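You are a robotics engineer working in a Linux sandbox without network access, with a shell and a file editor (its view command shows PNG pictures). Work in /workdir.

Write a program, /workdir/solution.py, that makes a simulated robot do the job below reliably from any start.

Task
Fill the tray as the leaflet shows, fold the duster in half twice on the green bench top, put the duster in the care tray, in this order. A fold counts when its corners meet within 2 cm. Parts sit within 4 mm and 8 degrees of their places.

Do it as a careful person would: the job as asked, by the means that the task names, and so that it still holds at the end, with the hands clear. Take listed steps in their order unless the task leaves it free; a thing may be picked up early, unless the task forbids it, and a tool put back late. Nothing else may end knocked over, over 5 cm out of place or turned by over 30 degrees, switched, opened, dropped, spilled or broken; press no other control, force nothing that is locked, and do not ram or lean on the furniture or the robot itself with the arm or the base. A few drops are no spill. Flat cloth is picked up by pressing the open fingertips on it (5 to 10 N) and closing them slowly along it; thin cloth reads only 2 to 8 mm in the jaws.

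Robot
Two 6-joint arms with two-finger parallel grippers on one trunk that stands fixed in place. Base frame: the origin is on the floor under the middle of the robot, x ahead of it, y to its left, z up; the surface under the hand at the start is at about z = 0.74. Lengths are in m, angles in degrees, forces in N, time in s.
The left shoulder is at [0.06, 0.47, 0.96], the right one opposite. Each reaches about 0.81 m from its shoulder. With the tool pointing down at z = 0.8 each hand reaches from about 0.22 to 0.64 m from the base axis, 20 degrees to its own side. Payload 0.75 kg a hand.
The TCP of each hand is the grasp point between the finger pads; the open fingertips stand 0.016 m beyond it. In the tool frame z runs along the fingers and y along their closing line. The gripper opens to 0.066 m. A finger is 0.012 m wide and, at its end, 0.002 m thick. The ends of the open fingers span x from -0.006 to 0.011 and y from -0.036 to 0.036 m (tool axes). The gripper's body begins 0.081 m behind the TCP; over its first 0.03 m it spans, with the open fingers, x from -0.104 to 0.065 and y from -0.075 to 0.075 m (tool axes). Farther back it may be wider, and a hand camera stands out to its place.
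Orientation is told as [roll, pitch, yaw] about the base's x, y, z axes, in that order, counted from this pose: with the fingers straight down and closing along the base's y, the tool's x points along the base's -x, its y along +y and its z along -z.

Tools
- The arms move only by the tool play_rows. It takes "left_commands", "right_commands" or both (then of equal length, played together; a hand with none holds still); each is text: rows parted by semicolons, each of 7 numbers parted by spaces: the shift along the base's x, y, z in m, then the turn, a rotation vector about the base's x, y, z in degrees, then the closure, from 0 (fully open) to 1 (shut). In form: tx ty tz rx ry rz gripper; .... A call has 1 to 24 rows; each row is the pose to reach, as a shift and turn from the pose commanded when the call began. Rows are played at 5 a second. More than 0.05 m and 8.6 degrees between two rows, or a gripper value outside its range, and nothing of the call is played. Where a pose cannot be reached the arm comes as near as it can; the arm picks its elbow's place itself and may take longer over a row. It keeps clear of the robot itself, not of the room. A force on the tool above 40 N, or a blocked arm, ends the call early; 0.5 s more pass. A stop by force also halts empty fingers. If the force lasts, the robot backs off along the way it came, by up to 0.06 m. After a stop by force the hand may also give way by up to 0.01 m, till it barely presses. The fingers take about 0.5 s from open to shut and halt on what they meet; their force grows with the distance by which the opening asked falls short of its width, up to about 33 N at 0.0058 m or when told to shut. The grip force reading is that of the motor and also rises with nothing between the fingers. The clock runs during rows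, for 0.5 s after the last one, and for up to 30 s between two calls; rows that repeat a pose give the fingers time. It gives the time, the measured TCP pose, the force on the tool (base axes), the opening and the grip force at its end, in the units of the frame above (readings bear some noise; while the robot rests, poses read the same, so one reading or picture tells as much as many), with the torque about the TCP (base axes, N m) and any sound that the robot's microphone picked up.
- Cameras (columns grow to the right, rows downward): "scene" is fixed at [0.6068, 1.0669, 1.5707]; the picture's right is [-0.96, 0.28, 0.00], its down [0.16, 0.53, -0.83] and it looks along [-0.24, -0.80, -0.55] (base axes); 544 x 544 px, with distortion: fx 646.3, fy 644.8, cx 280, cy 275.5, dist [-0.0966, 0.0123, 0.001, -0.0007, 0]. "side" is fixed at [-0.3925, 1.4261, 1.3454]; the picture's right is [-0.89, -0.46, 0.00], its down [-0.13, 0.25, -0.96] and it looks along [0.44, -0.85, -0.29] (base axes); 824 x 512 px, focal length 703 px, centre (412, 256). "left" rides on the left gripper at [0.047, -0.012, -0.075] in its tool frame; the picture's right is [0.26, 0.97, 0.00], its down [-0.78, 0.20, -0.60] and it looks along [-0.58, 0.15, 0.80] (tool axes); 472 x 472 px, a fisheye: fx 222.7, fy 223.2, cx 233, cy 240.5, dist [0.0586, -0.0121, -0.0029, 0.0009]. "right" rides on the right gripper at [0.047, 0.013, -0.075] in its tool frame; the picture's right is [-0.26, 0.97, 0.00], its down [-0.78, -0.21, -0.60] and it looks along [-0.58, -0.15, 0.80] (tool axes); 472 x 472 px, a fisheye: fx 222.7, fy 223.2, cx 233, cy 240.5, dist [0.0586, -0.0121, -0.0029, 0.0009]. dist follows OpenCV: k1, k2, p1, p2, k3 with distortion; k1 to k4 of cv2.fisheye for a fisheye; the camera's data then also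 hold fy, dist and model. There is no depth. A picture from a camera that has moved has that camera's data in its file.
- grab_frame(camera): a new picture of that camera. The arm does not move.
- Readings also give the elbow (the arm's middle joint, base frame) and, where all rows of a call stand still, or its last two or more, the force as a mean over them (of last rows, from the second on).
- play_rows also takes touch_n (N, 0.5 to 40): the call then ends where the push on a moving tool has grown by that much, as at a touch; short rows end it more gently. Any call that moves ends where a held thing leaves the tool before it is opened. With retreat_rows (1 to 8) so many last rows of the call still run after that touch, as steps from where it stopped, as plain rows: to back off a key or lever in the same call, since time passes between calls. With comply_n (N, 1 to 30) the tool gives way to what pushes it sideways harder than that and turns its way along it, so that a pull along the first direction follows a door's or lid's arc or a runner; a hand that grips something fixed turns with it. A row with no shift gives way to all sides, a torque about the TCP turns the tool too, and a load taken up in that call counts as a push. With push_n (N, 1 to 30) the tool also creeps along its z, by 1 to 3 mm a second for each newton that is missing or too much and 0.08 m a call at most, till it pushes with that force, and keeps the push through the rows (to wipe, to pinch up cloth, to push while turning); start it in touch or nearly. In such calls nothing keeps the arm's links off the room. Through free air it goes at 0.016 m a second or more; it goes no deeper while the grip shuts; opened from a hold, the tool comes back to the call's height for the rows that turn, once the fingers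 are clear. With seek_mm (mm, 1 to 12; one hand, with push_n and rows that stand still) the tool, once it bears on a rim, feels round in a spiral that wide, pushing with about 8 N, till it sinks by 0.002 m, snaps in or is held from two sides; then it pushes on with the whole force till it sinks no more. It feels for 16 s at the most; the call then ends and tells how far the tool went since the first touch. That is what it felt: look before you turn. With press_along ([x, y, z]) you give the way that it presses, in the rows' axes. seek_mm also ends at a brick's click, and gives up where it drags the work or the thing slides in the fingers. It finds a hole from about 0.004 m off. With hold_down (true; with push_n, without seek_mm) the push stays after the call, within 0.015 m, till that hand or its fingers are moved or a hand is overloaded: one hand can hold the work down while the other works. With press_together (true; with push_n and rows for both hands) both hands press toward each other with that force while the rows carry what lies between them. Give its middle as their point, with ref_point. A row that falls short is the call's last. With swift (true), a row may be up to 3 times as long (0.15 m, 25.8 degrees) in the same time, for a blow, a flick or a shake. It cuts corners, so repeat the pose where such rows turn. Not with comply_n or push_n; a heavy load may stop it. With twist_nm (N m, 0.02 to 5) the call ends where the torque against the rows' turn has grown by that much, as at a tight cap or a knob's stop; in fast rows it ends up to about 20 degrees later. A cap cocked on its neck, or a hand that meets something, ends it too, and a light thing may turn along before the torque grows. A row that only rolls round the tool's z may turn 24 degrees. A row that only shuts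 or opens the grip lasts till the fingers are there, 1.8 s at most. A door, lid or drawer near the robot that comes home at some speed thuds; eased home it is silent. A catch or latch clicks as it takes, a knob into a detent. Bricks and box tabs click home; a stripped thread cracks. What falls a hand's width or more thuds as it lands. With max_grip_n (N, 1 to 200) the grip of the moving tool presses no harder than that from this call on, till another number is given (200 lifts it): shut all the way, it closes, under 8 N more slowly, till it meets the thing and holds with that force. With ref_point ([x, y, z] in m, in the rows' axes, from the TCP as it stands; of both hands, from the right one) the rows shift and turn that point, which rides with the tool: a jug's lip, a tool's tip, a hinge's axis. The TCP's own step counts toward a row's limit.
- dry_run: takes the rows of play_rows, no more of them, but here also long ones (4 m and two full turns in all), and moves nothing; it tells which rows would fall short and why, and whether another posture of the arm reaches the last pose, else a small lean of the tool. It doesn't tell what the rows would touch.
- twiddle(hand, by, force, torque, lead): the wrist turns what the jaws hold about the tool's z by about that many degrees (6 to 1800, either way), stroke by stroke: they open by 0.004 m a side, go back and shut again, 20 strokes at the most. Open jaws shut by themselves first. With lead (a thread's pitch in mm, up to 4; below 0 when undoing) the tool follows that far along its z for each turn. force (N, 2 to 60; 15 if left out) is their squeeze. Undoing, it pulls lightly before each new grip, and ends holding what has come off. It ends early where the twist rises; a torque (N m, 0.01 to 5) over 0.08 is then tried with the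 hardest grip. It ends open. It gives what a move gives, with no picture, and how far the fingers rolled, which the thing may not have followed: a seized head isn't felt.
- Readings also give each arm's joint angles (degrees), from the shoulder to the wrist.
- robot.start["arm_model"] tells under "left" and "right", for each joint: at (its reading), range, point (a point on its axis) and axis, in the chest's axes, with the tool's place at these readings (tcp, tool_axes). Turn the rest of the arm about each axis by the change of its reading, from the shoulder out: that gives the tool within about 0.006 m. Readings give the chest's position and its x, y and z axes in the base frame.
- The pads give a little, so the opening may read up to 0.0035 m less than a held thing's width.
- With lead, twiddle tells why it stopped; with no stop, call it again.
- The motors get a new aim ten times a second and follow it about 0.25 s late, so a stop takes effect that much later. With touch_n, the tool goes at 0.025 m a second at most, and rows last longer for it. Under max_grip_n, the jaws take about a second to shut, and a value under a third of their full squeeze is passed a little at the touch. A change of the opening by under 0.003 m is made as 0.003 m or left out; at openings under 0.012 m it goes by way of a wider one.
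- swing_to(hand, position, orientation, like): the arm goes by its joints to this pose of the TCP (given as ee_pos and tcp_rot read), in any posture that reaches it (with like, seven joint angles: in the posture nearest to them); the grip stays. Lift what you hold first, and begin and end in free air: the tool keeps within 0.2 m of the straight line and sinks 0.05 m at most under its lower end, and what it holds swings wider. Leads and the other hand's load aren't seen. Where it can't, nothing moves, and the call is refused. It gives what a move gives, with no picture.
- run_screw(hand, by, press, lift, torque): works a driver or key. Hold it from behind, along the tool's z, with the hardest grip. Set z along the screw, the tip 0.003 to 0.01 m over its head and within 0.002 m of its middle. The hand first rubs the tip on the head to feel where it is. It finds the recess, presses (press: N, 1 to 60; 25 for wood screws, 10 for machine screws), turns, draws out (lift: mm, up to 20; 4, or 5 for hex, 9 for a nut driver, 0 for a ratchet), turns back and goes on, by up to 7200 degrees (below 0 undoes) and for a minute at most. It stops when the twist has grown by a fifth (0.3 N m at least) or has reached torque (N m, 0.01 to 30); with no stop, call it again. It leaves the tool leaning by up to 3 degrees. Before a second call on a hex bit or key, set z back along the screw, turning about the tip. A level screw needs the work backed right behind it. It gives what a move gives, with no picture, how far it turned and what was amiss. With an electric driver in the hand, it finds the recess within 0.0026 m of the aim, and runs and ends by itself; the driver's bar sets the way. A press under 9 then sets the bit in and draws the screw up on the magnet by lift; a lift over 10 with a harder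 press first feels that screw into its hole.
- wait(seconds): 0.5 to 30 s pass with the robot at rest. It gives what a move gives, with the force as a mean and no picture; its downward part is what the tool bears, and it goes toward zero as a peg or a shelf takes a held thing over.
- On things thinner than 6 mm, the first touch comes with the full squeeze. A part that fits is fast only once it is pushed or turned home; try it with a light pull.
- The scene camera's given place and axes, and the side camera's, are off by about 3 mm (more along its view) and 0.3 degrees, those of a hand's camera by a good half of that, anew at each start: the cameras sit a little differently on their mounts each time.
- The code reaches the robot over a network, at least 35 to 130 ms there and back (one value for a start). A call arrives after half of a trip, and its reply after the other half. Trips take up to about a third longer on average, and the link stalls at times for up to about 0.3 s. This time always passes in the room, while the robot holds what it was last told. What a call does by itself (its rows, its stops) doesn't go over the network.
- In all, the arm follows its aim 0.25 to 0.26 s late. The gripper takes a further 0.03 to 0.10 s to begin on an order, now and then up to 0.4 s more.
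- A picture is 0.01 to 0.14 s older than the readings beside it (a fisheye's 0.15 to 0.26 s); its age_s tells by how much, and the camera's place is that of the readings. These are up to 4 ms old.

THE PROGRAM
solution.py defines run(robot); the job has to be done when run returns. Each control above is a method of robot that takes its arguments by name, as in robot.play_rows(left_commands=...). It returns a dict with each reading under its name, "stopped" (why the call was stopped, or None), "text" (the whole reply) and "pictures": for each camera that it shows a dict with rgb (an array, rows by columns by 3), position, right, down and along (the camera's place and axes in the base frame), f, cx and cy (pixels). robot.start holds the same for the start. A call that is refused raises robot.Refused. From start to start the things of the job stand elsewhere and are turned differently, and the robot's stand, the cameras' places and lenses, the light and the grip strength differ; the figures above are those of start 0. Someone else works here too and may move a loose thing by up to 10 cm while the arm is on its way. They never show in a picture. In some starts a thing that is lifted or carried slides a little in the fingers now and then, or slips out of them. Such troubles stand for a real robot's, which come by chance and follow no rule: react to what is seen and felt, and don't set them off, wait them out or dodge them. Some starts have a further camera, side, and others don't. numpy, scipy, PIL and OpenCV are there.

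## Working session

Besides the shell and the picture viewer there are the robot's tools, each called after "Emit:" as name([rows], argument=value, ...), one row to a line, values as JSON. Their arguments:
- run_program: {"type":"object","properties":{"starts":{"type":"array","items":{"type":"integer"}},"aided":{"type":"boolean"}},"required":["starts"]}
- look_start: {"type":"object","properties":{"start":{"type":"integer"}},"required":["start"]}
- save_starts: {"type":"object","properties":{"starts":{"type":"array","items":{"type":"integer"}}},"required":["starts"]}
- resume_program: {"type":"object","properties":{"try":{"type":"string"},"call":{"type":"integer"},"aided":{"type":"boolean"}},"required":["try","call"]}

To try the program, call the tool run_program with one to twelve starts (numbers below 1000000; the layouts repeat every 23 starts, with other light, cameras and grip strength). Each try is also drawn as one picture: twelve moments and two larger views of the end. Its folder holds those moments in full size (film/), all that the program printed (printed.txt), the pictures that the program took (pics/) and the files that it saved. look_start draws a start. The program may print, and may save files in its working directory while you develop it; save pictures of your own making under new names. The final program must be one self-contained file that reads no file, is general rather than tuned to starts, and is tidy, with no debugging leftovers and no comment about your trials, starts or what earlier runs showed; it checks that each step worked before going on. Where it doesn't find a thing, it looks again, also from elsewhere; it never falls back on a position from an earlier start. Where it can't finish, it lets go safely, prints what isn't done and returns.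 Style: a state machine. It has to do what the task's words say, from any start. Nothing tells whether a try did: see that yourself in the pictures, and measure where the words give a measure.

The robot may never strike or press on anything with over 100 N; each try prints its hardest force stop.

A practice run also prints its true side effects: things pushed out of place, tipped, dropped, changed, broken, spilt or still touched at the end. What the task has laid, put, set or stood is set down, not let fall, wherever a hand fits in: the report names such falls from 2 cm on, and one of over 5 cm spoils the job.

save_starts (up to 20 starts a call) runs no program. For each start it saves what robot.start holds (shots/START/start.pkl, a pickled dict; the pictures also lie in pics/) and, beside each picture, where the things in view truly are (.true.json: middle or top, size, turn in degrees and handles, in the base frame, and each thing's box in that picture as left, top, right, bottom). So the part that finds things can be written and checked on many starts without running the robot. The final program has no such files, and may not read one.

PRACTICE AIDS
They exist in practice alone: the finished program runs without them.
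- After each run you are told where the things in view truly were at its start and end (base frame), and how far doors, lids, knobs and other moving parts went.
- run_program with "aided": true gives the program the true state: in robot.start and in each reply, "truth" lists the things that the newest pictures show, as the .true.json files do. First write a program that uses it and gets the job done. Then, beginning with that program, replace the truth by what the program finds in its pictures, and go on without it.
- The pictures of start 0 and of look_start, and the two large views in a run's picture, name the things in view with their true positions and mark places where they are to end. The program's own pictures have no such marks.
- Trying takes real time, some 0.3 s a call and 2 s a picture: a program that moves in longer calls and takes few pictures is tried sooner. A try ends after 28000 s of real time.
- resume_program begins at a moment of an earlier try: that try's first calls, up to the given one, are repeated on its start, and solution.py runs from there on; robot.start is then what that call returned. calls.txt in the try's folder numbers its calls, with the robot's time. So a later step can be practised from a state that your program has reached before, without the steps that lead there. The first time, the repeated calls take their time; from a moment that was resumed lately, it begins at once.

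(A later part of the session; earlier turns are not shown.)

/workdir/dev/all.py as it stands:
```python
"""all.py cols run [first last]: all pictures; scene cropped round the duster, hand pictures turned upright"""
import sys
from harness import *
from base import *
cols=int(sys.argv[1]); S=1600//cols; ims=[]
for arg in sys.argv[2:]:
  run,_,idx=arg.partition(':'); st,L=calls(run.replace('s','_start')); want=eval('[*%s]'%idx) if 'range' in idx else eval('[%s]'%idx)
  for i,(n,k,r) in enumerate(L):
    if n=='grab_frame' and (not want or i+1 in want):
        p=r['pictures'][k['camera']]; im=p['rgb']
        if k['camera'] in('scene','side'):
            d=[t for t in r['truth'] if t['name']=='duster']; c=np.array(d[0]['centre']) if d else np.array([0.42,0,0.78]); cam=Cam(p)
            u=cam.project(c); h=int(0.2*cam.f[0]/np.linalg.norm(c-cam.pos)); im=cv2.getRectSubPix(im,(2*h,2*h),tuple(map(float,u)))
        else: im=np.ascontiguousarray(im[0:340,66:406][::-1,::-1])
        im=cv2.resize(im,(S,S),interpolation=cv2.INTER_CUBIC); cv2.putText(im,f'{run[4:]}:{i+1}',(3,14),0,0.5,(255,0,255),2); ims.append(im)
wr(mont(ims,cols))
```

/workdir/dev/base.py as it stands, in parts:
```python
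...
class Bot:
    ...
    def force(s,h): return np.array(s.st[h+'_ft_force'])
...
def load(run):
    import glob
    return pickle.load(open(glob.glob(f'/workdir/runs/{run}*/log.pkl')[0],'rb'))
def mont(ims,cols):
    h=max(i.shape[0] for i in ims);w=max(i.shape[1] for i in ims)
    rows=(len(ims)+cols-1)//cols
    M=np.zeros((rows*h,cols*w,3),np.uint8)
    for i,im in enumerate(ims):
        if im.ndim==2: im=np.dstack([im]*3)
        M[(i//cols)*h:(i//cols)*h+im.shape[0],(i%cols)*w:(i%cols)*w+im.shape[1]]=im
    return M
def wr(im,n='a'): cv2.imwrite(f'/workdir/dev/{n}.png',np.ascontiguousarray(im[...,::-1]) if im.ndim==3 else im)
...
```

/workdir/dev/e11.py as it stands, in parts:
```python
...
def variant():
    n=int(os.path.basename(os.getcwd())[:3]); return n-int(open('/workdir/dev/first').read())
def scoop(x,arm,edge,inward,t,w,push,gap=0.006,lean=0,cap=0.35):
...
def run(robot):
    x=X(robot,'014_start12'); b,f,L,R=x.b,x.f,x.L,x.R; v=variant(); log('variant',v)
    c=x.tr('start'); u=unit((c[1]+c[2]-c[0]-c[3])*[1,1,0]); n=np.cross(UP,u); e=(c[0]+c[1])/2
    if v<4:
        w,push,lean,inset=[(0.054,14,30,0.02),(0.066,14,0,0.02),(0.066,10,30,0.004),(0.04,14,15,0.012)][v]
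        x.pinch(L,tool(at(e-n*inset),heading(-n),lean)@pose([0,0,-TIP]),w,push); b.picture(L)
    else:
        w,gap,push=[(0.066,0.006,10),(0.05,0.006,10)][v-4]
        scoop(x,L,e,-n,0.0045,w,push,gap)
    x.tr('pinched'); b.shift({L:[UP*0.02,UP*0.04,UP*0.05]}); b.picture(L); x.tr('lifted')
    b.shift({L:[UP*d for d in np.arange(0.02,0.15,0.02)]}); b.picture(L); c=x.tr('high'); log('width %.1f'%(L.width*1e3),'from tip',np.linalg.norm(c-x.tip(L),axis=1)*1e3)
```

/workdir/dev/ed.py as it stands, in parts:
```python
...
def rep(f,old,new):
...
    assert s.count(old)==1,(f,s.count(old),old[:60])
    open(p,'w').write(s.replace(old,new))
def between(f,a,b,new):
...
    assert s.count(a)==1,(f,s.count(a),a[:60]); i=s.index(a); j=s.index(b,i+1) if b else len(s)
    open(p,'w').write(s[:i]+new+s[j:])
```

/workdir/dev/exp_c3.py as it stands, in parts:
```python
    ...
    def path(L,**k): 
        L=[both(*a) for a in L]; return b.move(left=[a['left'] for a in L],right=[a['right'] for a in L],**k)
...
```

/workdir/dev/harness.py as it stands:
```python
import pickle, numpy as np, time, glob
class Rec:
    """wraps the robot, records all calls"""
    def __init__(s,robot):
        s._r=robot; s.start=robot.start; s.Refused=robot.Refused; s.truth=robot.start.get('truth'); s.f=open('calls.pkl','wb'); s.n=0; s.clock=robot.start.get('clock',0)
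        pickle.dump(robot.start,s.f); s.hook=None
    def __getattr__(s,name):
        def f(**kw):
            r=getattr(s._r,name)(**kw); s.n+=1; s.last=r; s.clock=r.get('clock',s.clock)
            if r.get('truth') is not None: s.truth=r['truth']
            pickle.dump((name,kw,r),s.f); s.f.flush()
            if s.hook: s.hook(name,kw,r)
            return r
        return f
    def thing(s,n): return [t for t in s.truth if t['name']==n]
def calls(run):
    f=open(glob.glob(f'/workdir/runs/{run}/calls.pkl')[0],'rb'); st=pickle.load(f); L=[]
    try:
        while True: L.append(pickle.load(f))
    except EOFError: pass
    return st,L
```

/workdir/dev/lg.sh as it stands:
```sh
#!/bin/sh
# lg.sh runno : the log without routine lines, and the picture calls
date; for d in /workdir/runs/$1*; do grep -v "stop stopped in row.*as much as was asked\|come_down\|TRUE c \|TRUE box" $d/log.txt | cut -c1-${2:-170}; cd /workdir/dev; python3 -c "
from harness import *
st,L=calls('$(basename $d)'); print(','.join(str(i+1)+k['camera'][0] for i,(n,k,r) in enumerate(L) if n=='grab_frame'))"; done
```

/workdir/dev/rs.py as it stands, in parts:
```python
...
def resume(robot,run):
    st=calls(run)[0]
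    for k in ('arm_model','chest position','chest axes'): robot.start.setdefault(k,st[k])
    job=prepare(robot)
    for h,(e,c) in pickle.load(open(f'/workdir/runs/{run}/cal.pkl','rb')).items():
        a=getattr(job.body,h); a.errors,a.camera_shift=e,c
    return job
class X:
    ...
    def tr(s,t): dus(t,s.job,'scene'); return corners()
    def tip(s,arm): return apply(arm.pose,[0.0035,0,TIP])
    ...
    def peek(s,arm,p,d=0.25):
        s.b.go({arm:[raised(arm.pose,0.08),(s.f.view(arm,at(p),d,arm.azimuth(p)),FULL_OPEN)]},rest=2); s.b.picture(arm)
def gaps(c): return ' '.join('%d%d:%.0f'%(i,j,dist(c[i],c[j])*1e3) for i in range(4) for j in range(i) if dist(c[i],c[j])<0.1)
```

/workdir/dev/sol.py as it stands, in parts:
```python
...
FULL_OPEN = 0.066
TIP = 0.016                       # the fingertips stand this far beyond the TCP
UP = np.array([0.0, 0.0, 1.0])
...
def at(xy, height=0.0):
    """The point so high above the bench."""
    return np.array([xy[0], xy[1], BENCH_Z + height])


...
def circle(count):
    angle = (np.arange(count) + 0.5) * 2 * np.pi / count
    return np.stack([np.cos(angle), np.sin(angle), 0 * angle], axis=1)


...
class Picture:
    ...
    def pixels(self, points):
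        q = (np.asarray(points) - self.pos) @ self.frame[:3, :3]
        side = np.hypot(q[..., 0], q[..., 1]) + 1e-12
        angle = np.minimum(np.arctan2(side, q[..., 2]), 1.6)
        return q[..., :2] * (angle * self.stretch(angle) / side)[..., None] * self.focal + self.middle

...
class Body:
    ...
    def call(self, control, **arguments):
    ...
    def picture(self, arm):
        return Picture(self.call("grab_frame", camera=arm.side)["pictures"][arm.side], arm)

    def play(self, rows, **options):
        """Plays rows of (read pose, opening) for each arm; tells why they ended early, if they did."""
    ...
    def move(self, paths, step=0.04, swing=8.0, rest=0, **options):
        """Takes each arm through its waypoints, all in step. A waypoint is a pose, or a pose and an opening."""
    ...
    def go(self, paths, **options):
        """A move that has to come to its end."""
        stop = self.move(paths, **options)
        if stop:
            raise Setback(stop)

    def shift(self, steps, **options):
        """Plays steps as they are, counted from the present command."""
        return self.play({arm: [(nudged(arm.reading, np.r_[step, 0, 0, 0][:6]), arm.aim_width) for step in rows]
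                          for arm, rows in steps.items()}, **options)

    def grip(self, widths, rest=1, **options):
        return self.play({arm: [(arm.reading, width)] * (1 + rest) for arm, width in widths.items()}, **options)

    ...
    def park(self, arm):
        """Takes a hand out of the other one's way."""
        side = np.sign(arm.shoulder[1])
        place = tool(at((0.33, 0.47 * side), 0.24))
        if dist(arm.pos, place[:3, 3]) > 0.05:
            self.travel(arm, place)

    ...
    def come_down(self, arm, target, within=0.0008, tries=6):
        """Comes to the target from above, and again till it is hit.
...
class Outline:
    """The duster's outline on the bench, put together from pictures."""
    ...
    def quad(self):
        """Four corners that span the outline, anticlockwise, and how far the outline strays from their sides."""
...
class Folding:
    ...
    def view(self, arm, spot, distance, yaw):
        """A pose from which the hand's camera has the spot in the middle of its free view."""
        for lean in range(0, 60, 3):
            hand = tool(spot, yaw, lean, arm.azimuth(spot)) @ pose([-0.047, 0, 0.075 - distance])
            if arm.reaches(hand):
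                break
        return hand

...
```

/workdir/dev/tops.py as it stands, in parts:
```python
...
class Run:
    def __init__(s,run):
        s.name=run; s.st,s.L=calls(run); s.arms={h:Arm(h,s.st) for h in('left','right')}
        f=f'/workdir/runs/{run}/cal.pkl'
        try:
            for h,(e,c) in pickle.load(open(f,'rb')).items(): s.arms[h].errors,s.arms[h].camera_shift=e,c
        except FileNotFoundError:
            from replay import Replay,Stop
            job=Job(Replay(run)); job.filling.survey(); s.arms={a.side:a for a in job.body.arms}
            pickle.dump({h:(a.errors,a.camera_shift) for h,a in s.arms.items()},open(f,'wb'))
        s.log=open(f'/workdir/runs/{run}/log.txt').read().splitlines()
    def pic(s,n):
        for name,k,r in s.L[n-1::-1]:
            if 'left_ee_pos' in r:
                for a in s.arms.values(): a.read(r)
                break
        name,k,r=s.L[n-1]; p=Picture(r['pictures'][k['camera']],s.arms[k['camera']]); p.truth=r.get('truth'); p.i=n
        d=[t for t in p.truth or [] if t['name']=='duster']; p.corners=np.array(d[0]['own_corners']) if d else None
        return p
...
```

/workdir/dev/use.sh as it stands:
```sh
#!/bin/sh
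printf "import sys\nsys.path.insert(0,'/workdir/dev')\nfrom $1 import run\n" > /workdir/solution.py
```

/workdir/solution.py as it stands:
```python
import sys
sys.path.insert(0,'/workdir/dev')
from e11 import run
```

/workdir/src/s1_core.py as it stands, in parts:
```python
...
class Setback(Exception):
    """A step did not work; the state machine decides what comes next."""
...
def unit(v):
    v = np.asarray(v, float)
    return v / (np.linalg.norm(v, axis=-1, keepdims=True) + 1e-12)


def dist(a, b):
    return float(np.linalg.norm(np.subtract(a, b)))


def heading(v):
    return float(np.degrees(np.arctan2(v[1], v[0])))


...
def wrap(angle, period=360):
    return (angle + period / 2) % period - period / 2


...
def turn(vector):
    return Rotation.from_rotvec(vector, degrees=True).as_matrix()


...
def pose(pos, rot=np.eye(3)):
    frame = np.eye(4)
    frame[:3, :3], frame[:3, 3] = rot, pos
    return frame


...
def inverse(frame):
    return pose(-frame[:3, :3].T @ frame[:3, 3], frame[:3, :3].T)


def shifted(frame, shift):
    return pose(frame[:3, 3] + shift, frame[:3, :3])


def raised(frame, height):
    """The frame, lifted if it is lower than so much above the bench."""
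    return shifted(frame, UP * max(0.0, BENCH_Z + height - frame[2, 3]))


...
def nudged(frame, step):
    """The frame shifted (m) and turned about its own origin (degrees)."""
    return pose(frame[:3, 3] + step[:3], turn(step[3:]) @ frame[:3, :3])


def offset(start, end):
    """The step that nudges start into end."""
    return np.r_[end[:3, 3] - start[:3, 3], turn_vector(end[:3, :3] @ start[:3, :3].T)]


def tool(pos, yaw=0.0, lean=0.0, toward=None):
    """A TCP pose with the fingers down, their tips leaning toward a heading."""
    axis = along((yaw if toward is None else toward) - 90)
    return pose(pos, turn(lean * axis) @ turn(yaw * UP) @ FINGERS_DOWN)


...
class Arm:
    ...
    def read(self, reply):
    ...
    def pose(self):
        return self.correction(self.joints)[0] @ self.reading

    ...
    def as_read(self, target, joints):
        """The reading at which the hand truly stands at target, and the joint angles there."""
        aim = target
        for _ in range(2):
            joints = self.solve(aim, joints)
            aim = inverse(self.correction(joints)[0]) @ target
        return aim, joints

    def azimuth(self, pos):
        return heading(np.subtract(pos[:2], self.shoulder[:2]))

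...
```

```bash
cd /workdir/dev && cat > pv.py <<'EOF'
"""pv.py cols run:n,n[:calrun] -> raw picture (turned) with true corners"""
from tops import *
import shutil,os
cols=int(sys.argv[1]); S=1600//cols; ims=[]
for a in sys.argv[2:]:
    run,idx=a.split(':'); run=run.replace('s','_start'); base='014_start'+run.split('start')[1]
    if not os.path.exists(f'/workdir/runs/{run}/cal.pkl') and 'arm_model' not in calls(run)[0] or int(run[:3])<60: shutil.copy(f'/workdir/runs/{base}/cal.pkl',f'/workdir/runs/{run}/cal.pkl')
    import tops
    c0=tops.calls
    def cc(r):
        st,L=c0(r); b=c0(base)[0]
        for k in ('arm_model','chest position','chest axes'): st.setdefault(k,b[k])
        return st,L
    tops.calls=cc; R=Run(run); tops.calls=c0
    for n in eval('['+idx+']'):
        p=R.pic(n); im=np.uint8(p.rgb); im[p.open==0]=im[p.open==0]*0.6+[0,0,60]
        if p.corners is not None:
            for q in p.pixels(p.corners): cv2.circle(im,tuple(map(int,q)),3,(255,0,0),1)
        ims.append(cv2.resize(np.ascontiguousarray(im[::-1,::-1]),(S,S)))
wr(mont(ims,cols))
EOF
python3 pv.py 4 026s12:13,27,99,111 029s12:11,14,17 028s12:11
```

```text
(no output)
```

View /workdir/dev/a.png

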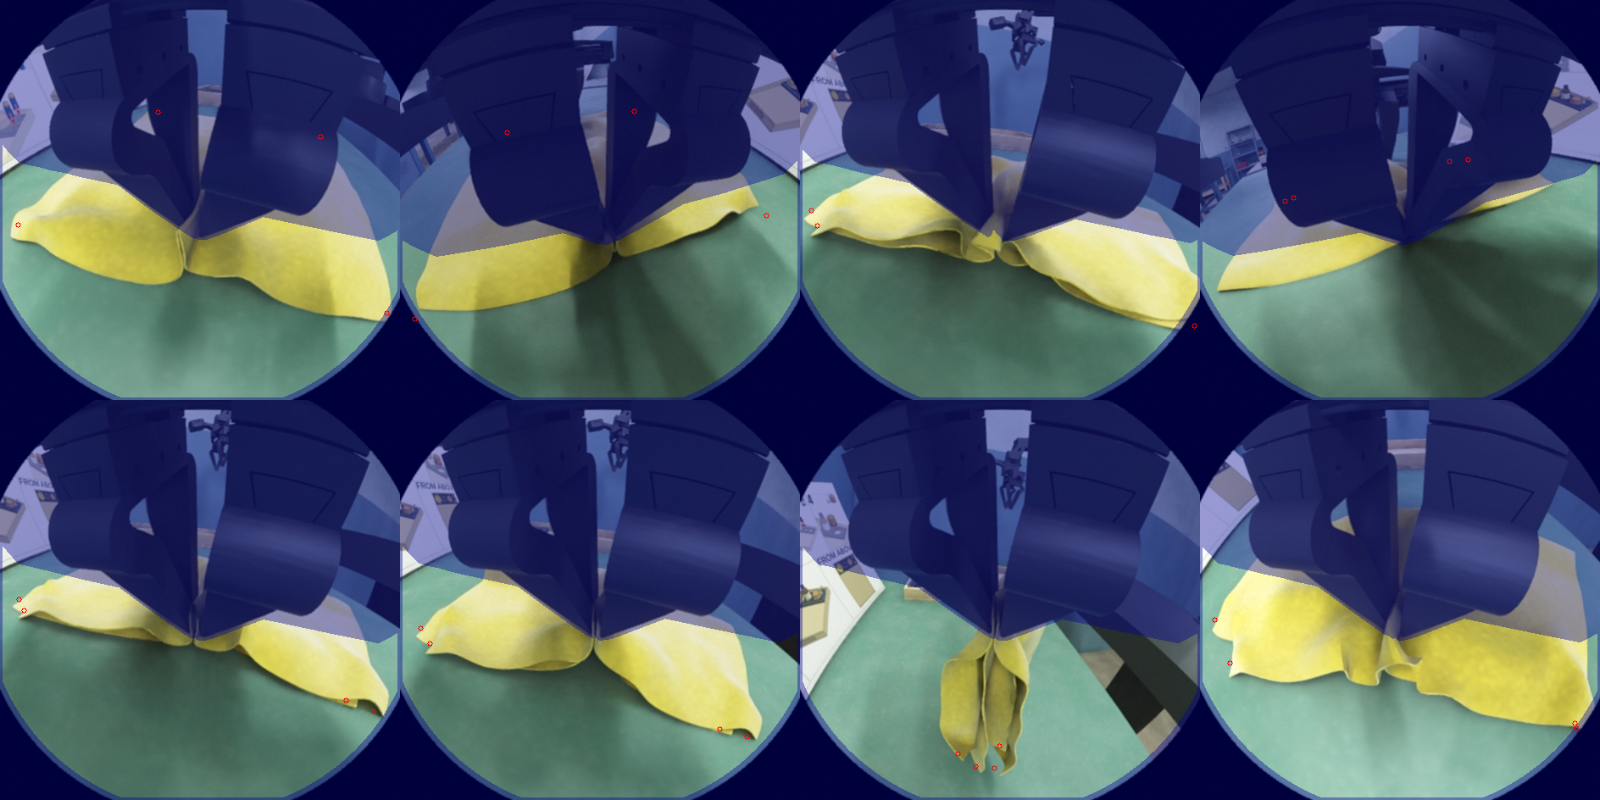

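```bash
cd /workdir && cat src/s4_parts.py | sed -n 1,60p && cat dev/build.sh && grep -n "max_grip_n" src/*.py
```

```text
# ---------------------------------------------------------------- the states

class State(Enum):
    SURVEY = auto()
    CHOOSE = auto()
    SEARCH = auto()
    PICK = auto()
    RELAY = auto()
    INSERT = auto()
    CHECK = auto()
    SPREAD = auto()
    DRAG = auto()
    HANG = auto()
    FOLD = auto()
    DONE = auto()


class Filling:
    """Puts the parts into their pockets. Only the right hand reaches the tray, so the left one hands parts on by the bench."""

    # Where each hand looks from: x, y, height, yaw and lean.
    VIEWS = {"left": [(0.33, 0.42, 0.21, -15, 0), (0.52, 0.44, 0.21, 25, 10), (0.50, 0.24, 0.23, -45, 10),
                      (0.32, 0.25, 0.18, 15, -5), (0.33, 0.08, 0.21, -60, 0), (0.44, 0.03, 0.23, -20, 20)],
             "right": [(0.42, 0.0, 0.23, 25, 15), (0.33, -0.14, 0.19, 55, 0), (0.45, -0.27, 0.25, 0, 0), (0.38, -0.5, 0.25, -25, 0)]}

    def __init__(self, body, site):
        self.body, self.site = body, site
        self.arm = self.mark = self.grasp = None
        self.direct = False       # whether the planned grasp suits the pocket
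        self.searches = self.tries = 0

    @property
    def part(self):
        return TRAY.POCKETS[self.site.filled][0]

    def tour(self, arm, shift=(0, 0), turned=0):
        self.body.park(self.body.other(arm))
        for x, y, height, yaw, lean in self.VIEWS[arm.side]:
            self.body.move({arm: [raised(arm.pose, 0.145), (tool(at(np.add((x, y), shift), height), yaw + turned, lean), FULL_OPEN)]}, rest=1)
            yield

    def survey(self):
        """Finds the things, and with them how the hands truly stand."""
        body, site = self.body, self.site
        for arm in body.arms:
            for _ in self.tour(arm):
                if not arm.camera_shift.any():
                    shift = body.picture(arm).camera_shift()
                    arm.camera_shift = arm.camera_shift if shift is None else shift
                site.look(arm, hunt=arm is body.right and not site.tray and arm.pos[1] < -0.2)
        if not site.tray:
            raise Setback("the tray was not found")
        for x, height, yaw in ((0.08, 0.15, 30), (-0.03, 0.2, -20)):
            body.travel(body.right, tool(apply(site.tray.frame, [x, 0, height]), yaw, 5))
            site.look(body.right, hunt=True)
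        return State.CHOOSE

    def opening(self, part):
#!/bin/sh
cd /workdir/src; cat $(LC_ALL=C ls s*.py) > /workdir/dev/sol.py
```

```bash
cd /workdir && cat > src/s4b_handling.py <<'EOF'


# ---------------------------------------------------------------- hands on cloth

FINGERTIPS = pose([0.0035, 0, TIP])   # the point between the fingers' ends, in the tool's frame
DOWN = [0, 0, -1]


def fingertips(arm):
    return (arm.pose @ FINGERTIPS)[:3, 3]


def over(spot, yaw, lean=0.0, toward=None):
    """The TCP pose that has the fingertips at this spot."""
    return tool(spot, yaw, lean, toward) @ inverse(FINGERTIPS)


class Handling:
    """The ways in which the fingers work on cloth that lies on the bench."""

    PUSH = 10

    def __init__(self, body):
        self.body = body

    def press(self, hands, opening, push=PUSH):
        """Sets the open fingertips on the cloth, so that both fingers of each hand bear on it."""
        body = self.body
        body.go({arm: [raised(arm.pose, 0.1), (shifted(hand, UP * 0.06), opening), shifted(hand, UP * 0.03)]
                 for arm, hand in hands.items()}, rest=1)
        for arm, hand in hands.items():
            body.come_down(arm, shifted(hand, UP * 0.016), within=0.0015, tries=3)
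        for arm in hands:
            body.shift({arm: [-UP * depth for depth in np.arange(0.005, 0.04, 0.005)]}, touch_n=4)
        self.level(hands, push)

    def level(self, arms, push):
        """Rolls each pressing hand till the torque shows that its two fingers share the load."""
        def roll(arm):
            return np.degrees(np.arcsin(arm.pose[2, 1]))

        axes = {arm: unit(np.cross(arm.pose[:3, 1], UP)) for arm in arms}
        steps = {arm: -roll(arm) for arm in arms}
        for _ in range(8):
            self.body.shift({arm: [np.r_[0, 0, 0, axes[arm] * steps[arm]]] * 3 for arm in arms}, push_n=push, press_along=DOWN)
            pressing = all(arm.force[2] > push - 3 for arm in arms)
            for arm in arms:
                uneven = -(arm.torque @ axes[arm]) / (max(arm.force[2], 3) * (arm.width / 2 + 0.003))
                side = np.sign(uneven) * (abs(uneven) > 0.4 and arm.force[2] > push - 3)
                steps[arm] = -side * max(0.3, side * roll(arm))
            if pressing and not any(steps.values()):
                break

    def stroke(self, arms, opening, push, drift=None):
        """Takes the fingers slowly to an opening while they press; each hand may drift by some step meanwhile."""
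        for _ in range(3):
            count = int(max(abs(opening - arm.width) for arm in arms) / 0.005) + 1
            shares = np.r_[np.arange(1, count + 1) / count, 1, 1]
            rows = {arm: [(shifted(arm.reading, share * (drift[arm] if drift else 0) + 0.0003 * (i % 2) * arm.reading[:3, 0]),
                           arm.width + share * (opening - arm.width)) for i, share in enumerate(shares)] for arm in arms}
            if not self.body.play(rows, push_n=push, press_along=DOWN):
                break
            drift = None

    def pinch(self, hands, opening, push=PUSH):
        self.press(hands, opening, push)
        self.stroke(hands, 0, push)
        self.lift(hands, 0.03)

    def lift(self, arms, height):
        self.body.shift({arm: [UP * h for h in np.linspace(0, height, int(height / 0.02) + 2)[1:]] for arm in arms})

    @staticmethod
    def holds(arm):
        return 0.0005 < arm.width < 0.025

    def carry(self, paths, **options):
        self.body.go(paths, **{"step": 0.02, "rest": 1, **options})
        if not all(self.holds(arm) for arm in paths):
            raise Setback("the duster slipped out of the fingers")

    def stretch(self, span):
        """Draws the hands apart till the cloth between them is taut; gives the span then."""
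        left, right = self.body.arms
        for _ in range(5):
            across = fingertips(left) - fingertips(right)
            if dist(across, 0) > span or (right.force - left.force) @ unit(across) > 8:
                break
            self.body.shift({left: [unit(across) * d for d in (0.003, 0.006)], right: [-unit(across) * d for d in (0.003, 0.006)]})
        return dist(fingertips(left), fingertips(right))

    def release(self, arms, opening=0.04, away=np.zeros(3)):
        self.body.grip({arm: opening for arm in arms}, rest=2)
        self.body.shift({arm: [(UP + away) * h for h in (0.01, 0.025, 0.045, 0.07, 0.09)] for arm in arms})

    def slide(self, arm, middle, target, turned):
        """Shifts and turns lying cloth under the open fingertips."""
        self.press({arm: over(middle, arm.azimuth(middle) - turned / 2)}, FULL_OPEN)
        goal = nudged(arm.pose, np.r_[(target - fingertips(arm))[:2], 0, 0, 0, turned])
        for _ in range(6):
            miss = offset(arm.pose, goal) * [1, 1, 0, 0, 0, 1]
            if dist(miss[:2], 0) < 0.012 and abs(miss[5]) < 5:
                break
            share = 1 / max(1, abs(miss[5]) / 45, dist(miss[:2], 0) / 0.12)
            self.body.move({arm: [nudged(arm.pose, miss * share * s) for s in (0.33, 0.67, 1)]}, step=0.012, swing=5, push_n=self.PUSH, press_along=DOWN)
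            self.level([arm], self.PUSH)
        self.lift([arm], 0.06)
EOF
dev/build.sh
cat > dev/e12.py <<'EOF'
from rs import *
import os
def variant():
    n=int(os.path.basename(os.getcwd())[:3]); return n-int(open('/workdir/dev/first').read())
def look(x,arm,p,d=0.33):
    x.b.go({arm:[raised(arm.pose,0.08),(x.f.view(arm,at(p),d,arm.azimuth(p)),FULL_OPEN)]},rest=2); return Outline([x.b.picture(arm)])
def edge_middle(o,a,b):
    u=unit(b-a); n=np.cross(UP,u); m=(a+b)/2; r=o.ring-m[:2]; near=(np.abs(r@u[:2])<0.035)&(np.abs(r@n[:2])<0.04)
    return m+n*np.max(r[near]@n[:2]),n
def drape(x,H,pitch,full,X0,y,trail=20):
    b,L,R=x.b,x.L,x.R; span=dist(x.tip(L),x.tip(R)); log('span',span*1e3,L.width,R.width)
    def both(C): return {a:[pose(at((X0+X_,y+s*span/2),z),turn([0,-l,0]))@over([0,0,0],-90*s,pitch) for X_,z,l in C] for a,s in ((L,1),(R,-1))}
    H.lift(b.arms,0.11); span=H.stretch(full); b.picture(L); b.picture(R)
    log(b.move(both([(0.18,0.15,15)]),step=0.02,rest=3)); span=H.stretch(full); x.tr('hanging'); log(L.force,R.force,span*1e3)
    log(b.move(both([(0.17,0.115,trail),(0.125,0.07,trail),(0.06,0.03,trail),(0.02,0.008,trail),(0,0.0,trail)]),step=0.02,rest=2)); c=x.tr('laid'); log(gaps(c),x.tip(L)*1e3,x.tip(R)*1e3)
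    H.release(b.arms,0.045,np.array([-0.4,0,0])); c=x.tr('fold'); log('GAPS',gaps(c))
def fold(x,H,o,pitch,w,inset):
    b,L,R=x.b,x.L,x.R; q,st=o.quad(); log('quad',q[:,:2].ravel()*1e3,st*1e3)
    k=np.argmin(np.abs(wrap(np.array([heading(q[(i+1)%4]-q[i]) for i in range(4)]))))
    hands={}
    for arm,i in ((R,k),(L,k+2)):
        m,n=edge_middle(o,q[i%4],q[(i+1)%4]); hands[arm]=over(m+n*inset,heading(n),pitch); log(arm.side,m*1e3,n)
    H.press(hands,w); log('pressed',x.tip(L)*1e3,x.tip(R)*1e3,L.force,R.force); b.picture(L); b.picture(R); H.stroke(hands,0,H.PUSH)
    c=x.tr('pinched'); log('closed',x.tip(L)*1e3,x.tip(R)*1e3,[np.linalg.norm((c-x.tip(a))[:,:2],axis=1)*1e3 for a in b.arms]); b.picture(L); b.picture(R); H.lift(hands,0.03); b.picture(L); b.picture(R)
def run(robot):
    x=X(robot,'014_start12'); b,f,L,R=x.b,x.f,x.L,x.R; H=Handling(b)
    o=look(x,L,(0.43,0.0)); q,_=o.quad(); H.slide(L,o.middle,at((0.43,0)),22); x.tr('slid')
    o=look(x,L,(0.43,0.0)); fold(x,H,o,30,0.066,0.012); drape(x,H,30,0.115,0.36,0)
    b.park(L); x.peek(R,(0.42,0),0.25)
EOF
dev/use.sh e12
```

```text
(no output)
```

Emit:
resume_program(try="026_start12", call=216, aided=true)

```text
start 12: the program crashed; ended at 421 s after 5 calls; force stops 0; side effects: none; picture: runs/033_start12/film.png
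truly, at the start (base frame, m): wax tin middle [0.403, 0.401, 0.755], turned 11.0 degrees; oil bottle middle [0.42, 0.073, 0.782], turned 129.0 degrees; cork sanding block middle [0.39, 0.154, 0.757], turned -96.0 degrees; filler stick middle [0.329, -0.009, 0.766], turned -48.0 degrees; filler stick middle [0.29, 0.257, 0.766], turned -122.0 degrees; duster middle [0.545, 0.223, 0.759], its own corners [[0.529, 0.342, 0.741], [0.517, 0.245, 0.741], [0.643, 0.135, 0.741], [0.479, 0.232, 0.769]], 22% lying open; green bench top top [0.608, -0.05, 0.74], turned -90.0 degrees; care tray top [0.391, -0.375, 0.744], turned -90.0 degrees; care tray middle [0.428, -0.375, 0.755], turned -90.0 degrees; leaflet middle [0.751, -0.102, 0.873], turned -93.0 degrees
truly, at the end (base frame, m): wax tin middle [0.506, 0.736, 0.755], turned 23.0 degrees; oil bottle middle [0.312, 0.737, 0.782], turned -170.0 degrees; cork sanding block middle [0.457, 0.736, 0.757], turned -53.0 degrees; filler stick middle [0.37, 0.737, 0.766], turned 13.0 degrees; filler stick middle [0.413, 0.736, 0.766], turned -80.0 degrees; duster middle [0.426, 0.008, 0.743], its own corners [[0.315, 0.127, 0.741], [0.578, 0.015, 0.741], [0.588, 0.0, 0.741], [0.323, 0.123, 0.742]], 49% lying open; green bench top top [0.608, -0.05, 0.74], turned -90.0 degrees; care tray top [0.391, -0.375, 0.744], turned -90.0 degrees; care tray middle [0.428, -0.375, 0.755], turned -90.0 degrees; leaflet middle [0.751, -0.102, 0.873], turned -93.0 degrees
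Traceback (most recent call last):
  File "/workdir/dev/e12.py", line 27, in run
    o=look(x,L,(0.43,0.0)); q,_=o.quad(); H.slide(L,o.middle,at((0.43,0)),22); x.tr('slid')
                                          ~~~~~~~^^^^^^^^^^^^^^^^^^^^^^^^^^^^
  File "/workdir/dev/sol.py", line 1457, in slide
    self.press({arm: over(middle, arm.azimuth(middle) - turned / 2)}, FULL_OPEN)
    ~~~~~~~~~~^^^^^^^^^^^^^^^^^^^^^^^^^^^^^^^^^^^^^^^^^^^^^^^^^^^^^^^^^^^^^^^^^^
  File "/workdir/dev/sol.py", line 1391, in press
    body.come_down(arm, shifted(hand, UP * 0.016), within=0.0015, tries=3)
    ~~~~~~~~~~~~~~^^^^^^^^^^^^^^^^^^^^^^^^^^^^^^^^^^^^^^^^^^^^^^^^^^^^^^^^
  File "/workdir/dev/ev.py", line 12, in g
    r=f(self,*a,**k); t=say(self,r,*a,**k)
  File "/workdir/dev/sol.py", line 864, in come_down
    raise Setback(stop)
sol.Setback: left hand out of reach, approached as far as the arm can: row 3 (row 3: joint 2 at its end (1 is at the shoulder); short by 0.013 m and 2.0 degrees)
```

```bash
cd /workdir && dev/lg.sh 033 220
```

```text
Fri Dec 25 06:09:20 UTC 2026
2l
```

```bash
cd /workdir/dev && cat > t22.py <<'EOF'
from tops import *
np.set_printoptions(precision=1,suppress=True,linewidth=200)
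R=Run('014_start12'); L=R.arms['left']; Rr=R.arms['right']
print(L.range,L.zero,L.shoulder*1e3,L.errors[:10]); print(Rr.range,Rr.zero,Rr.errors[:10]); print(L.axis, L.point*1e3)
for p in ((0.43,0),(0.43,0.05),(0.45,0.1),(0.5,0.14),(0.3,0.14),(0.3,0.3)):
    h=over(at(p,0.05),L.azimuth(p)); a,j=L.as_read(h,L.joints); print(p,j,'%.3f'%L.stretch(h),'%.3f'%L.stretch(a))
EOF
python3 t22.py
```

```text
[[-175.  175.]
 [-104.   70.]
 [   2.  178.]
 [-175.  175.]
 [-105.  126.]
 [-175.  175.]] [39.7  3.4 83.6 -0.  93.8 39.5] [ 59.9 470.1 960. ] [-2.  -0.1 -0.2  2.4  3.9  2.7  0.2 -0.4  0.1 -0.1]
[[-175.  175.]
 [-104.   70.]
 [   2.  178.]
 [-175.  175.]
 [-105.  126.]
 [-175.  175.]] [52.5 19.2 77.6  0.  84.2 52.2] [ 1.3 -0.3 -0.7 -0.  -1.9 -0.8  0.2  0.2  0.1  0.3]
[[ 0.   0.  -1. ]
 [ 0.6  0.8  0. ]
 [ 0.6  0.8  0. ]
 [-0.8  0.6 -0.1]
 [ 0.6  0.8  0. ]
 [ 0.  -0.   1. ]] [[  59.9  470.1  912. ]
 [  59.9  470.1  960. ]
 [ 119.4  420.7 1255.9]
 [ 273.2  293.3 1266.4]
 [ 350.1  229.6 1271.7]
 [ 349.   230.6 1166.9]]
(0.43, 0) [54.2 67.7 25.1 -2.7 83.2 -2.4] 0.604 0.602
(0.43, 0.05) [51.  52.7 54.9 -2.7 68.4 -2.3] 0.565 0.563
(0.45, 0.1) [45.9 47.5 65.1 -2.8 63.4 -2.3] 0.543 0.541
(0.5, 0.14) [39.3 50.2 59.7 -2.7 66.1 -2.3] 0.556 0.554
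(0.3, 0.14) [ 56.4  26.1 105.8  -3.   44.2  -2. ] 0.414 0.412
(0.3, 0.3) [ 37.9  10.8 132.3  -3.1  32.9  -1.7] 0.301 0.299
```

```bash
cd /workdir && cat dev/ed.py && sed -i 's|over(middle, arm.azimuth(middle) - turned / 2)}|over(middle, arm.azimuth(middle) - turned / 2, 24)}|' src/s4b_handling.py && dev/build.sh
```

```text
"""rep(file, old, new): exact, unique replacement in src"""
def rep(f,old,new):
    p=('/workdir/src/'+f+'.py') if not f.endswith('.py') else f; s=open(p).read()
    assert s.count(old)==1,(f,s.count(old),old[:60])
    open(p,'w').write(s.replace(old,new))
def between(f,a,b,new):
    p=('/workdir/src/'+f+'.py') if not f.endswith('.py') else f; s=open(p).read()
    assert s.count(a)==1,(f,s.count(a),a[:60]); i=s.index(a); j=s.index(b,i+1) if b else len(s)
    open(p,'w').write(s[:i]+new+s[j:])
```

Emit:
resume_program(try="026_start12", call=216, aided=true)

```text
start 12: the program ran to its end; ended at 498 s after 49 calls; force stops 0; side effects: none; picture: runs/034_start12/film.png
truly, at the start (base frame, m): wax tin middle [0.403, 0.401, 0.755], turned 11.0 degrees; oil bottle middle [0.42, 0.073, 0.782], turned 129.0 degrees; cork sanding block middle [0.39, 0.154, 0.757], turned -96.0 degrees; filler stick middle [0.329, -0.009, 0.766], turned -48.0 degrees; filler stick middle [0.29, 0.257, 0.766], turned -122.0 degrees; duster middle [0.545, 0.223, 0.759], its own corners [[0.529, 0.342, 0.741], [0.517, 0.245, 0.741], [0.643, 0.135, 0.741], [0.479, 0.232, 0.769]], 22% lying open; green bench top top [0.608, -0.05, 0.74], turned -90.0 degrees; care tray top [0.391, -0.375, 0.744], turned -90.0 degrees; care tray middle [0.428, -0.375, 0.755], turned -90.0 degrees; leaflet middle [0.751, -0.102, 0.873], turned -93.0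 degrees
truly, at the end (base frame, m): wax tin middle [0.506, 0.736, 0.755], turned 23.0 degrees; oil bottle middle [0.312, 0.737, 0.782], turned -170.0 degrees; cork sanding block middle [0.457, 0.736, 0.757], turned -53.0 degrees; filler stick middle [0.37, 0.737, 0.766], turned 13.0 degrees; filler stick middle [0.413, 0.736, 0.766], turned -80.0 degrees; duster middle [0.393, -0.012, 0.748], its own corners [[0.461, 0.021, 0.742], [0.442, 0.059, 0.742], [0.46, 0.071, 0.741], [0.433, -0.032, 0.74]], 27% lying open; green bench top top [0.608, -0.05, 0.74], turned -90.0 degrees; care tray top [0.391, -0.375, 0.744], turned -90.0 degrees; leaflet middle [0.751, -0.102, 0.873], turned -93.0 degrees; care tray middle [0.428, -0.375, 0.755], turned -90.0 degrees
```

```bash
cd /workdir && dev/lg.sh 034 220
```

```text
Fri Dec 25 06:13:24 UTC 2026
15 435   TRUE slid ('(277 78 741) (558 64 741) (573 54 741) (284 77 743)', 0.49, 0.763)
17 437 quad [228.2461 -65.3965 562.6456 -61.5967 574.4773  75.7127 349.4344  86.9291] 19.719227949584774
17 437 right [395.4472 -63.615  740.    ] [-0.0114  0.9999  0.    ]
17 437 left [461.9482  81.1662 740.    ] [-0.0498 -0.9988  0.    ]
27 456 pressed [466.8572  64.0044 744.5083] [397.6253 -48.3114 745.2023] [-2.   2.2 10.5] [-2.9 -2.8 12. ]
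31 477   TRUE pinched ('(313 81 741) (532 70 741) (550 61 741) (318 81 742)', 0.4, 0.764)
31 477 closed [468.5408  62.5395 744.7541] [399.5198 -46.8167 745.2229] [array([156.6325,  63.8963,  81.4738, 151.6685]), array([154.3463, 176.6271, 185.1181, 151.6   ])]
36 478 span 135.9757178428573 0.003 0.0019
40 483 None
41 483   TRUE hanging ('(529 35 780) (549 58 849) (549 78 822) (528 -2 754)', 0.14, 0.925)
41 483 [-3.   1.4  0. ] [-2.3 -0.4  0.1] 132.58218982988856
42 487 None
43 487   TRUE laid ('(468 45 742) (441 77 742) (457 92 741) (452 -13 741)', 0.25, 0.772)
43 487 10:42 20:48 21:22 30:60 31:91 [369.9283  75.9537 746.9543] [367.6498 -66.2393 745.5261]
46 492   TRUE fold ('(461 21 742) (442 59 742) (460 71 741) (433 -32 740)', 0.27, 0.776)
46 492 GAPS 10:42 20:50 21:22 30:60 31:91
2l,15s,17l,28l,29r,31s,32l,33r,35l,36r,38l,39r,41s,43s,46s,49r
```

```bash
cd /workdir/dev && python3 - <<'EOF'
from ed import *
rep('s4b_handling','''count = int(max(abs(opening - arm.width) for arm in arms) / 0.005) + 1
            shares = np.r_[np.arange(1, count + 1) / count, 1, 1]
            rows = {arm: [(shifted(arm.reading, share * (drift[arm] if drift else 0) + 0.0003 * (i % 2) * arm.reading[:3, 0]),
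                           arm.width + share * (opening - arm.width)) for i, share in enumerate(shares)] for arm in arms}''',
'''count = int(max(abs(opening - arm.width) for arm in arms) / 0.008) + 1
            rows = {arm: [(shifted(arm.reading, share * (drift[arm] if drift else 0)), arm.width + share * (opening - arm.width))
                          for share in np.r_[np.arange(1, count + 1) / count, 1]] for arm in arms}''')
between('/workdir/dev/e12.py','    o=look(x,L,(0.43,0.0)); q,_','    b.park(L)','    o=f.look(at((0.425,0))); fold(x,H,o,30,0.066,0.012); drape(x,H,30,0.115,0.36,0)\n')
EOF
./build.sh; sed -n '229,233p' ../runs/034_start12/calls.txt
```

```text
229 433.3 s play_rows
230 434.6 s play_rows
231 434.7 s grab_frame
232 436.8 s play_rows
233 436.9 s grab_frame
```

Emit:
resume_program(try="034_start12", call=231, aided=true)

```text
start 12: the program ran to its end; ended at 500 s after 42 calls; force stops 0; side effects: none; picture: runs/035_start12/film.png
truly, at the start (base frame, m): wax tin middle [0.403, 0.401, 0.755], turned 11.0 degrees; oil bottle middle [0.42, 0.073, 0.782], turned 129.0 degrees; cork sanding block middle [0.39, 0.154, 0.757], turned -96.0 degrees; filler stick middle [0.329, -0.009, 0.766], turned -48.0 degrees; filler stick middle [0.29, 0.257, 0.766], turned -122.0 degrees; duster middle [0.545, 0.223, 0.759], its own corners [[0.529, 0.342, 0.741], [0.517, 0.245, 0.741], [0.643, 0.135, 0.741], [0.479, 0.232, 0.769]], 22% lying open; green bench top top [0.608, -0.05, 0.74], turned -90.0 degrees; care tray top [0.391, -0.375, 0.744], turned -90.0 degrees; care tray middle [0.428, -0.375, 0.755], turned -90.0 degrees; leaflet middle [0.751, -0.102, 0.873], turned -93.0 degrees
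truly, at the end (base frame, m): wax tin middle [0.506, 0.736, 0.755], turned 23.0 degrees; oil bottle middle [0.312, 0.737, 0.782], turned -170.0 degrees; cork sanding block middle [0.457, 0.736, 0.757], turned -53.0 degrees; filler stick middle [0.37, 0.737, 0.766], turned 13.0 degrees; filler stick middle [0.413, 0.736, 0.766], turned -80.0 degrees; duster middle [0.403, -0.011, 0.746], its own corners [[0.453, 0.049, 0.754], [0.453, 0.059, 0.742], [0.479, 0.036, 0.742], [0.48, 0.031, 0.741]], 26% lying open; green bench top top [0.608, -0.05, 0.74], turned -90.0 degrees; care tray top [0.391, -0.375, 0.744], turned -90.0 degrees; leaflet middle [0.751, -0.102, 0.873], turned -93.0 degrees; care tray middle [0.428, -0.375, 0.755], turned -90.0 degrees
```

```bash
cd /workdir && dev/lg.sh 035 220
```

```text
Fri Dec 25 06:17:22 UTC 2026
6 440 quad [270.7882 -59.9994 563.5296 -60.0006 574.786   76.9024 273.831   87.7509] 9.55622900944543
6 440 right [417.1589 -55.9999 740.    ] [ 0.  1. -0.]
6 440 left [424.3212  82.6797 740.    ] [-0.036  -0.9994  0.    ]
18 463 pressed [427.8183  65.269  744.7157] [422.8882 -36.8467 745.4765] [-2.   1.1  9.4] [-3.3 -2.2 10.9]
22 477   TRUE pinched ('(313 74 741) (540 58 741) (557 44 741) (321 75 742)', 0.38, 0.774)
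22 477 closed [430.2214  63.2873 744.4357] [425.253  -35.3788 745.4213] [array([117.7099, 109.9059, 128.2374, 109.8476]), array([156.7305, 147.9408, 153.8124, 151.8294])]
27 479 span 113.74652284752742 0.0024 0.0027
32 485 None
34 486   TRUE hanging ('(543 33 763) (543 43 804) (547 16 757) (536 22 756)', 0.09, 0.921)
34 486 [ 2.1 -3.5 -0.6] [2.6 4.8 0.4] 116.01367819491952
35 490 None
36 490   TRUE laid ('(452 49 753) (450 60 742) (479 37 741) (480 32 741)', 0.23, 0.775)
36 490 10:16 20:32 21:37 30:35 31:41 32:5 [348.673   67.3583 745.6781] [360.2076 -53.7361 750.6559]
39 494   TRUE fold ('(453 49 754) (453 59 742) (479 36 742) (480 31 741)', 0.26, 0.766)
39 494 GAPS 10:16 20:31 21:35 30:35 31:39 32:5
2l,3r,5l,6r,19l,20r,22s,23l,24r,26l,27r,30l,31r,34s,36s,39s,42r
```

```bash
cd /workdir/dev && python3 pv.py 4 035s12:19,20,23,24,30,31,42 && cp a.png b.png && python3 all.py 4 035s12:22,34,36,39 && python3 -c "
import cv2,numpy as np
cv2.imwrite('a.png',np.vstack([cv2.imread('b.png'),cv2.imread('a.png')]))"
```

```text
(no output)
```

View /workdir/dev/a.png

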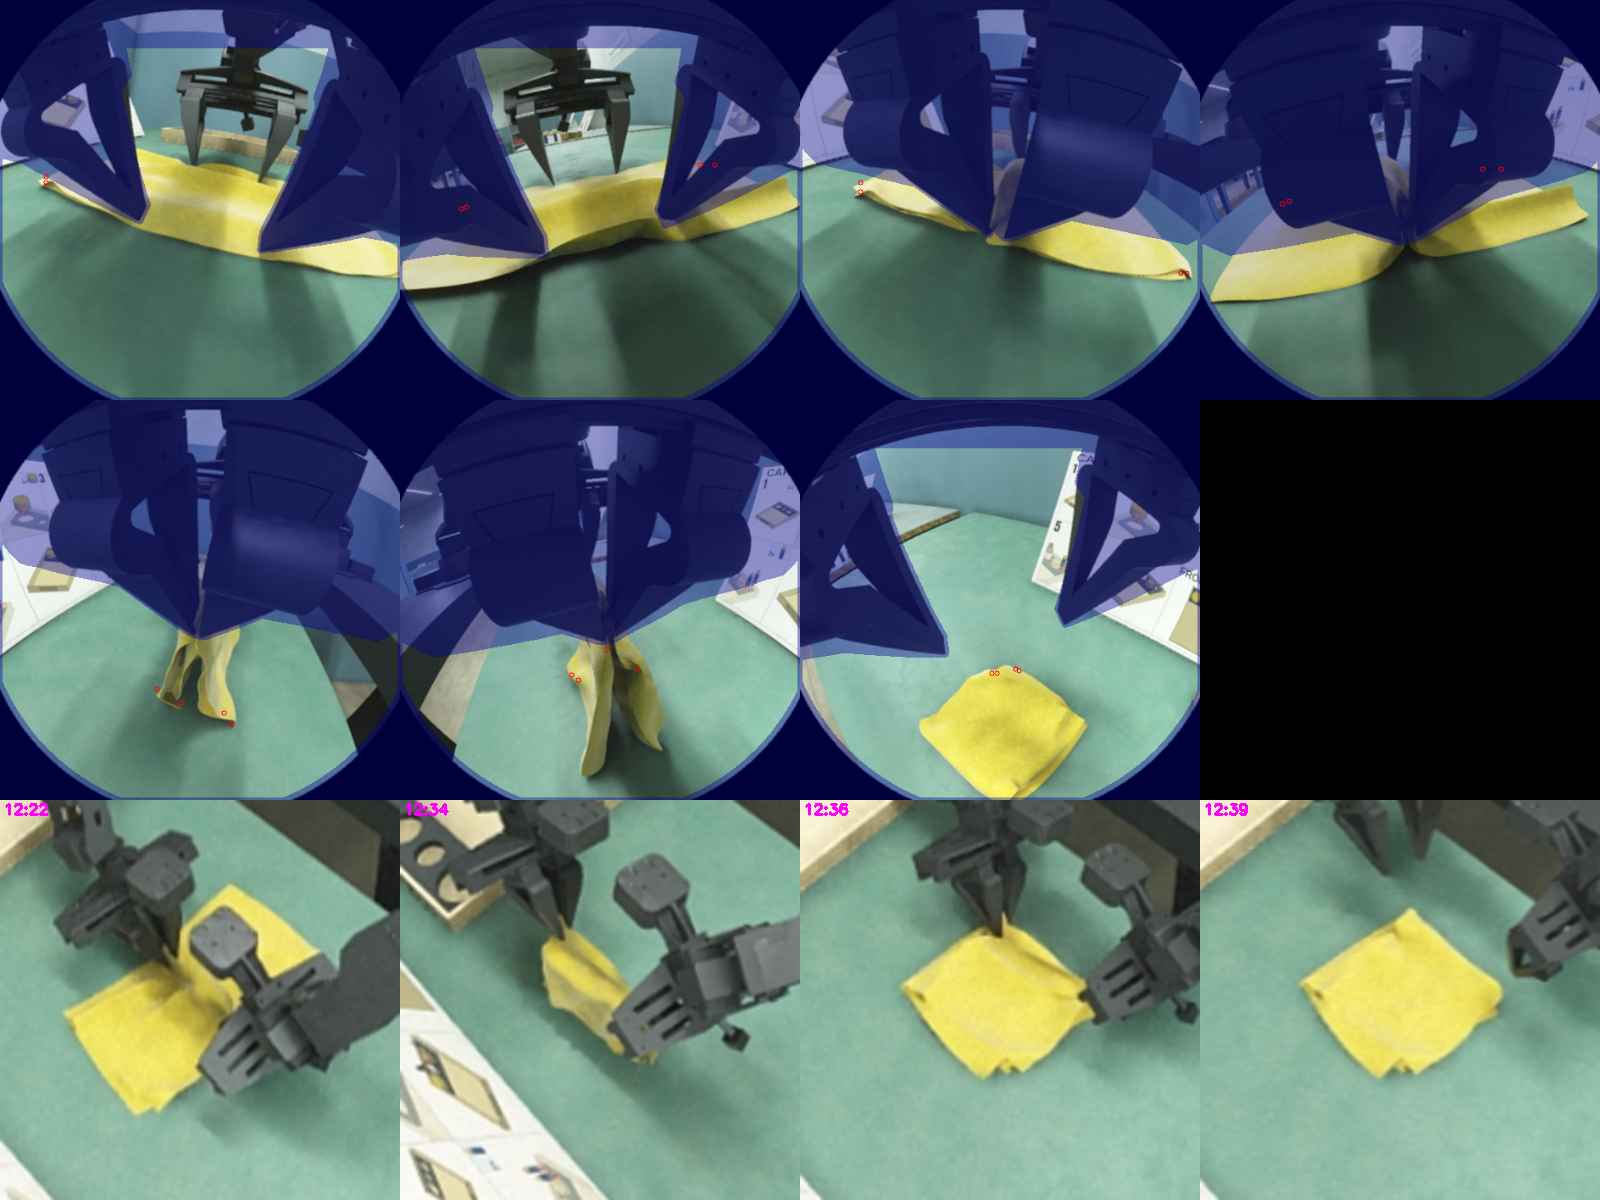

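```bash
cd /workdir && cat > dev/e13.py <<'EOF'
from e12 import *
def close(x,arm,p,yaw,lean=20,d=0.05):
    x.b.move({arm:[raised(arm.pose,0.07),(over(at(p,d),yaw,lean),FULL_OPEN)]},rest=2); x.b.picture(arm)
def run(robot):
    x=X(robot,'014_start12'); b,f,L,R=x.b,x.f,x.L,x.R; H=Handling(b); v=variant()
    c=x.tr('start')
    for arm,i,s in ((L,0,1),(R,1,-1)): close(x,arm,c[i]+[0.02,-0.02*s,0],-45*s,30,0.03); b.go({arm:[shifted(arm.pose,[-0.08,0.08*s,0.08])]})
    u=unit((c[3]-c[2])*[1,1,0]); n=np.cross(u,UP)
    hands={L:over(at(c[3]+n*0.036-u*0.012),heading(-u),15),R:over(at(c[2]+n*0.036+u*0.012),heading(u),15)}
    H.pinch(hands,0.04,8); log(L.width,R.width); x.tr('pinched'); span=dist(x.tip(L),x.tip(R))
    def both(C): return {a:[pose(at((X_,s*span/2),z),turn([0,-l,0]))@over([0,0,0],-90*s,15) for X_,z,l in C] for a,s in ((L,1),(R,-1))}
    log(b.move(both([(0.40,0.12,5),(0.46,0.24,20),(0.5,0.32,35)]),step=0.03,rest=2)); span=H.stretch(0.262); x.tr('hanging'); b.picture(L); b.picture(R)
    b.call('wait',seconds=4); x.tr('waited')
    b.shift({a:[[0,0,d] for d in (0.03,0.06,0.06,-0.02,-0.02,0.06,0.06,-0.02,-0.02,0,0)] for a in b.arms},swift=True); x.tr('shaken up')
    b.shift({a:[[d,0,0] for d in (-0.06,-0.06,0.04,0.04,-0.06,-0.06,0.04,0.04,0,0,0,0)] for a in b.arms},swift=True); x.tr('shaken across'); b.picture(L); b.picture(R)
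    log(b.move(both([(0.57,0.3,50),(0.56,0.255,45),(0.49,0.2,30),(0.4,0.11,15),(0.33,0.04,0),(0.3,0.02,0)]),step=0.02,rest=1)); x.tr('laid')
    for a in b.arms: b.shift({a:[-UP*d for d in np.arange(0.005,0.04,0.005)]},touch_n=4)
    H.stroke(b.arms,0.044,3); H.lift(b.arms,0.06); c=x.tr('end')
    for arm,i,s in ((L,0,1),(R,1,-1)): close(x,arm,c[i]+[0.02,-0.02*s,0],-45*s,30,0.03); b.go({arm:[shifted(arm.pose,[-0.08,0.08*s,0.08])]})
    f.look(at((0.42,0)))
EOF
dev/use.sh e13
```

```text
(no output)
```

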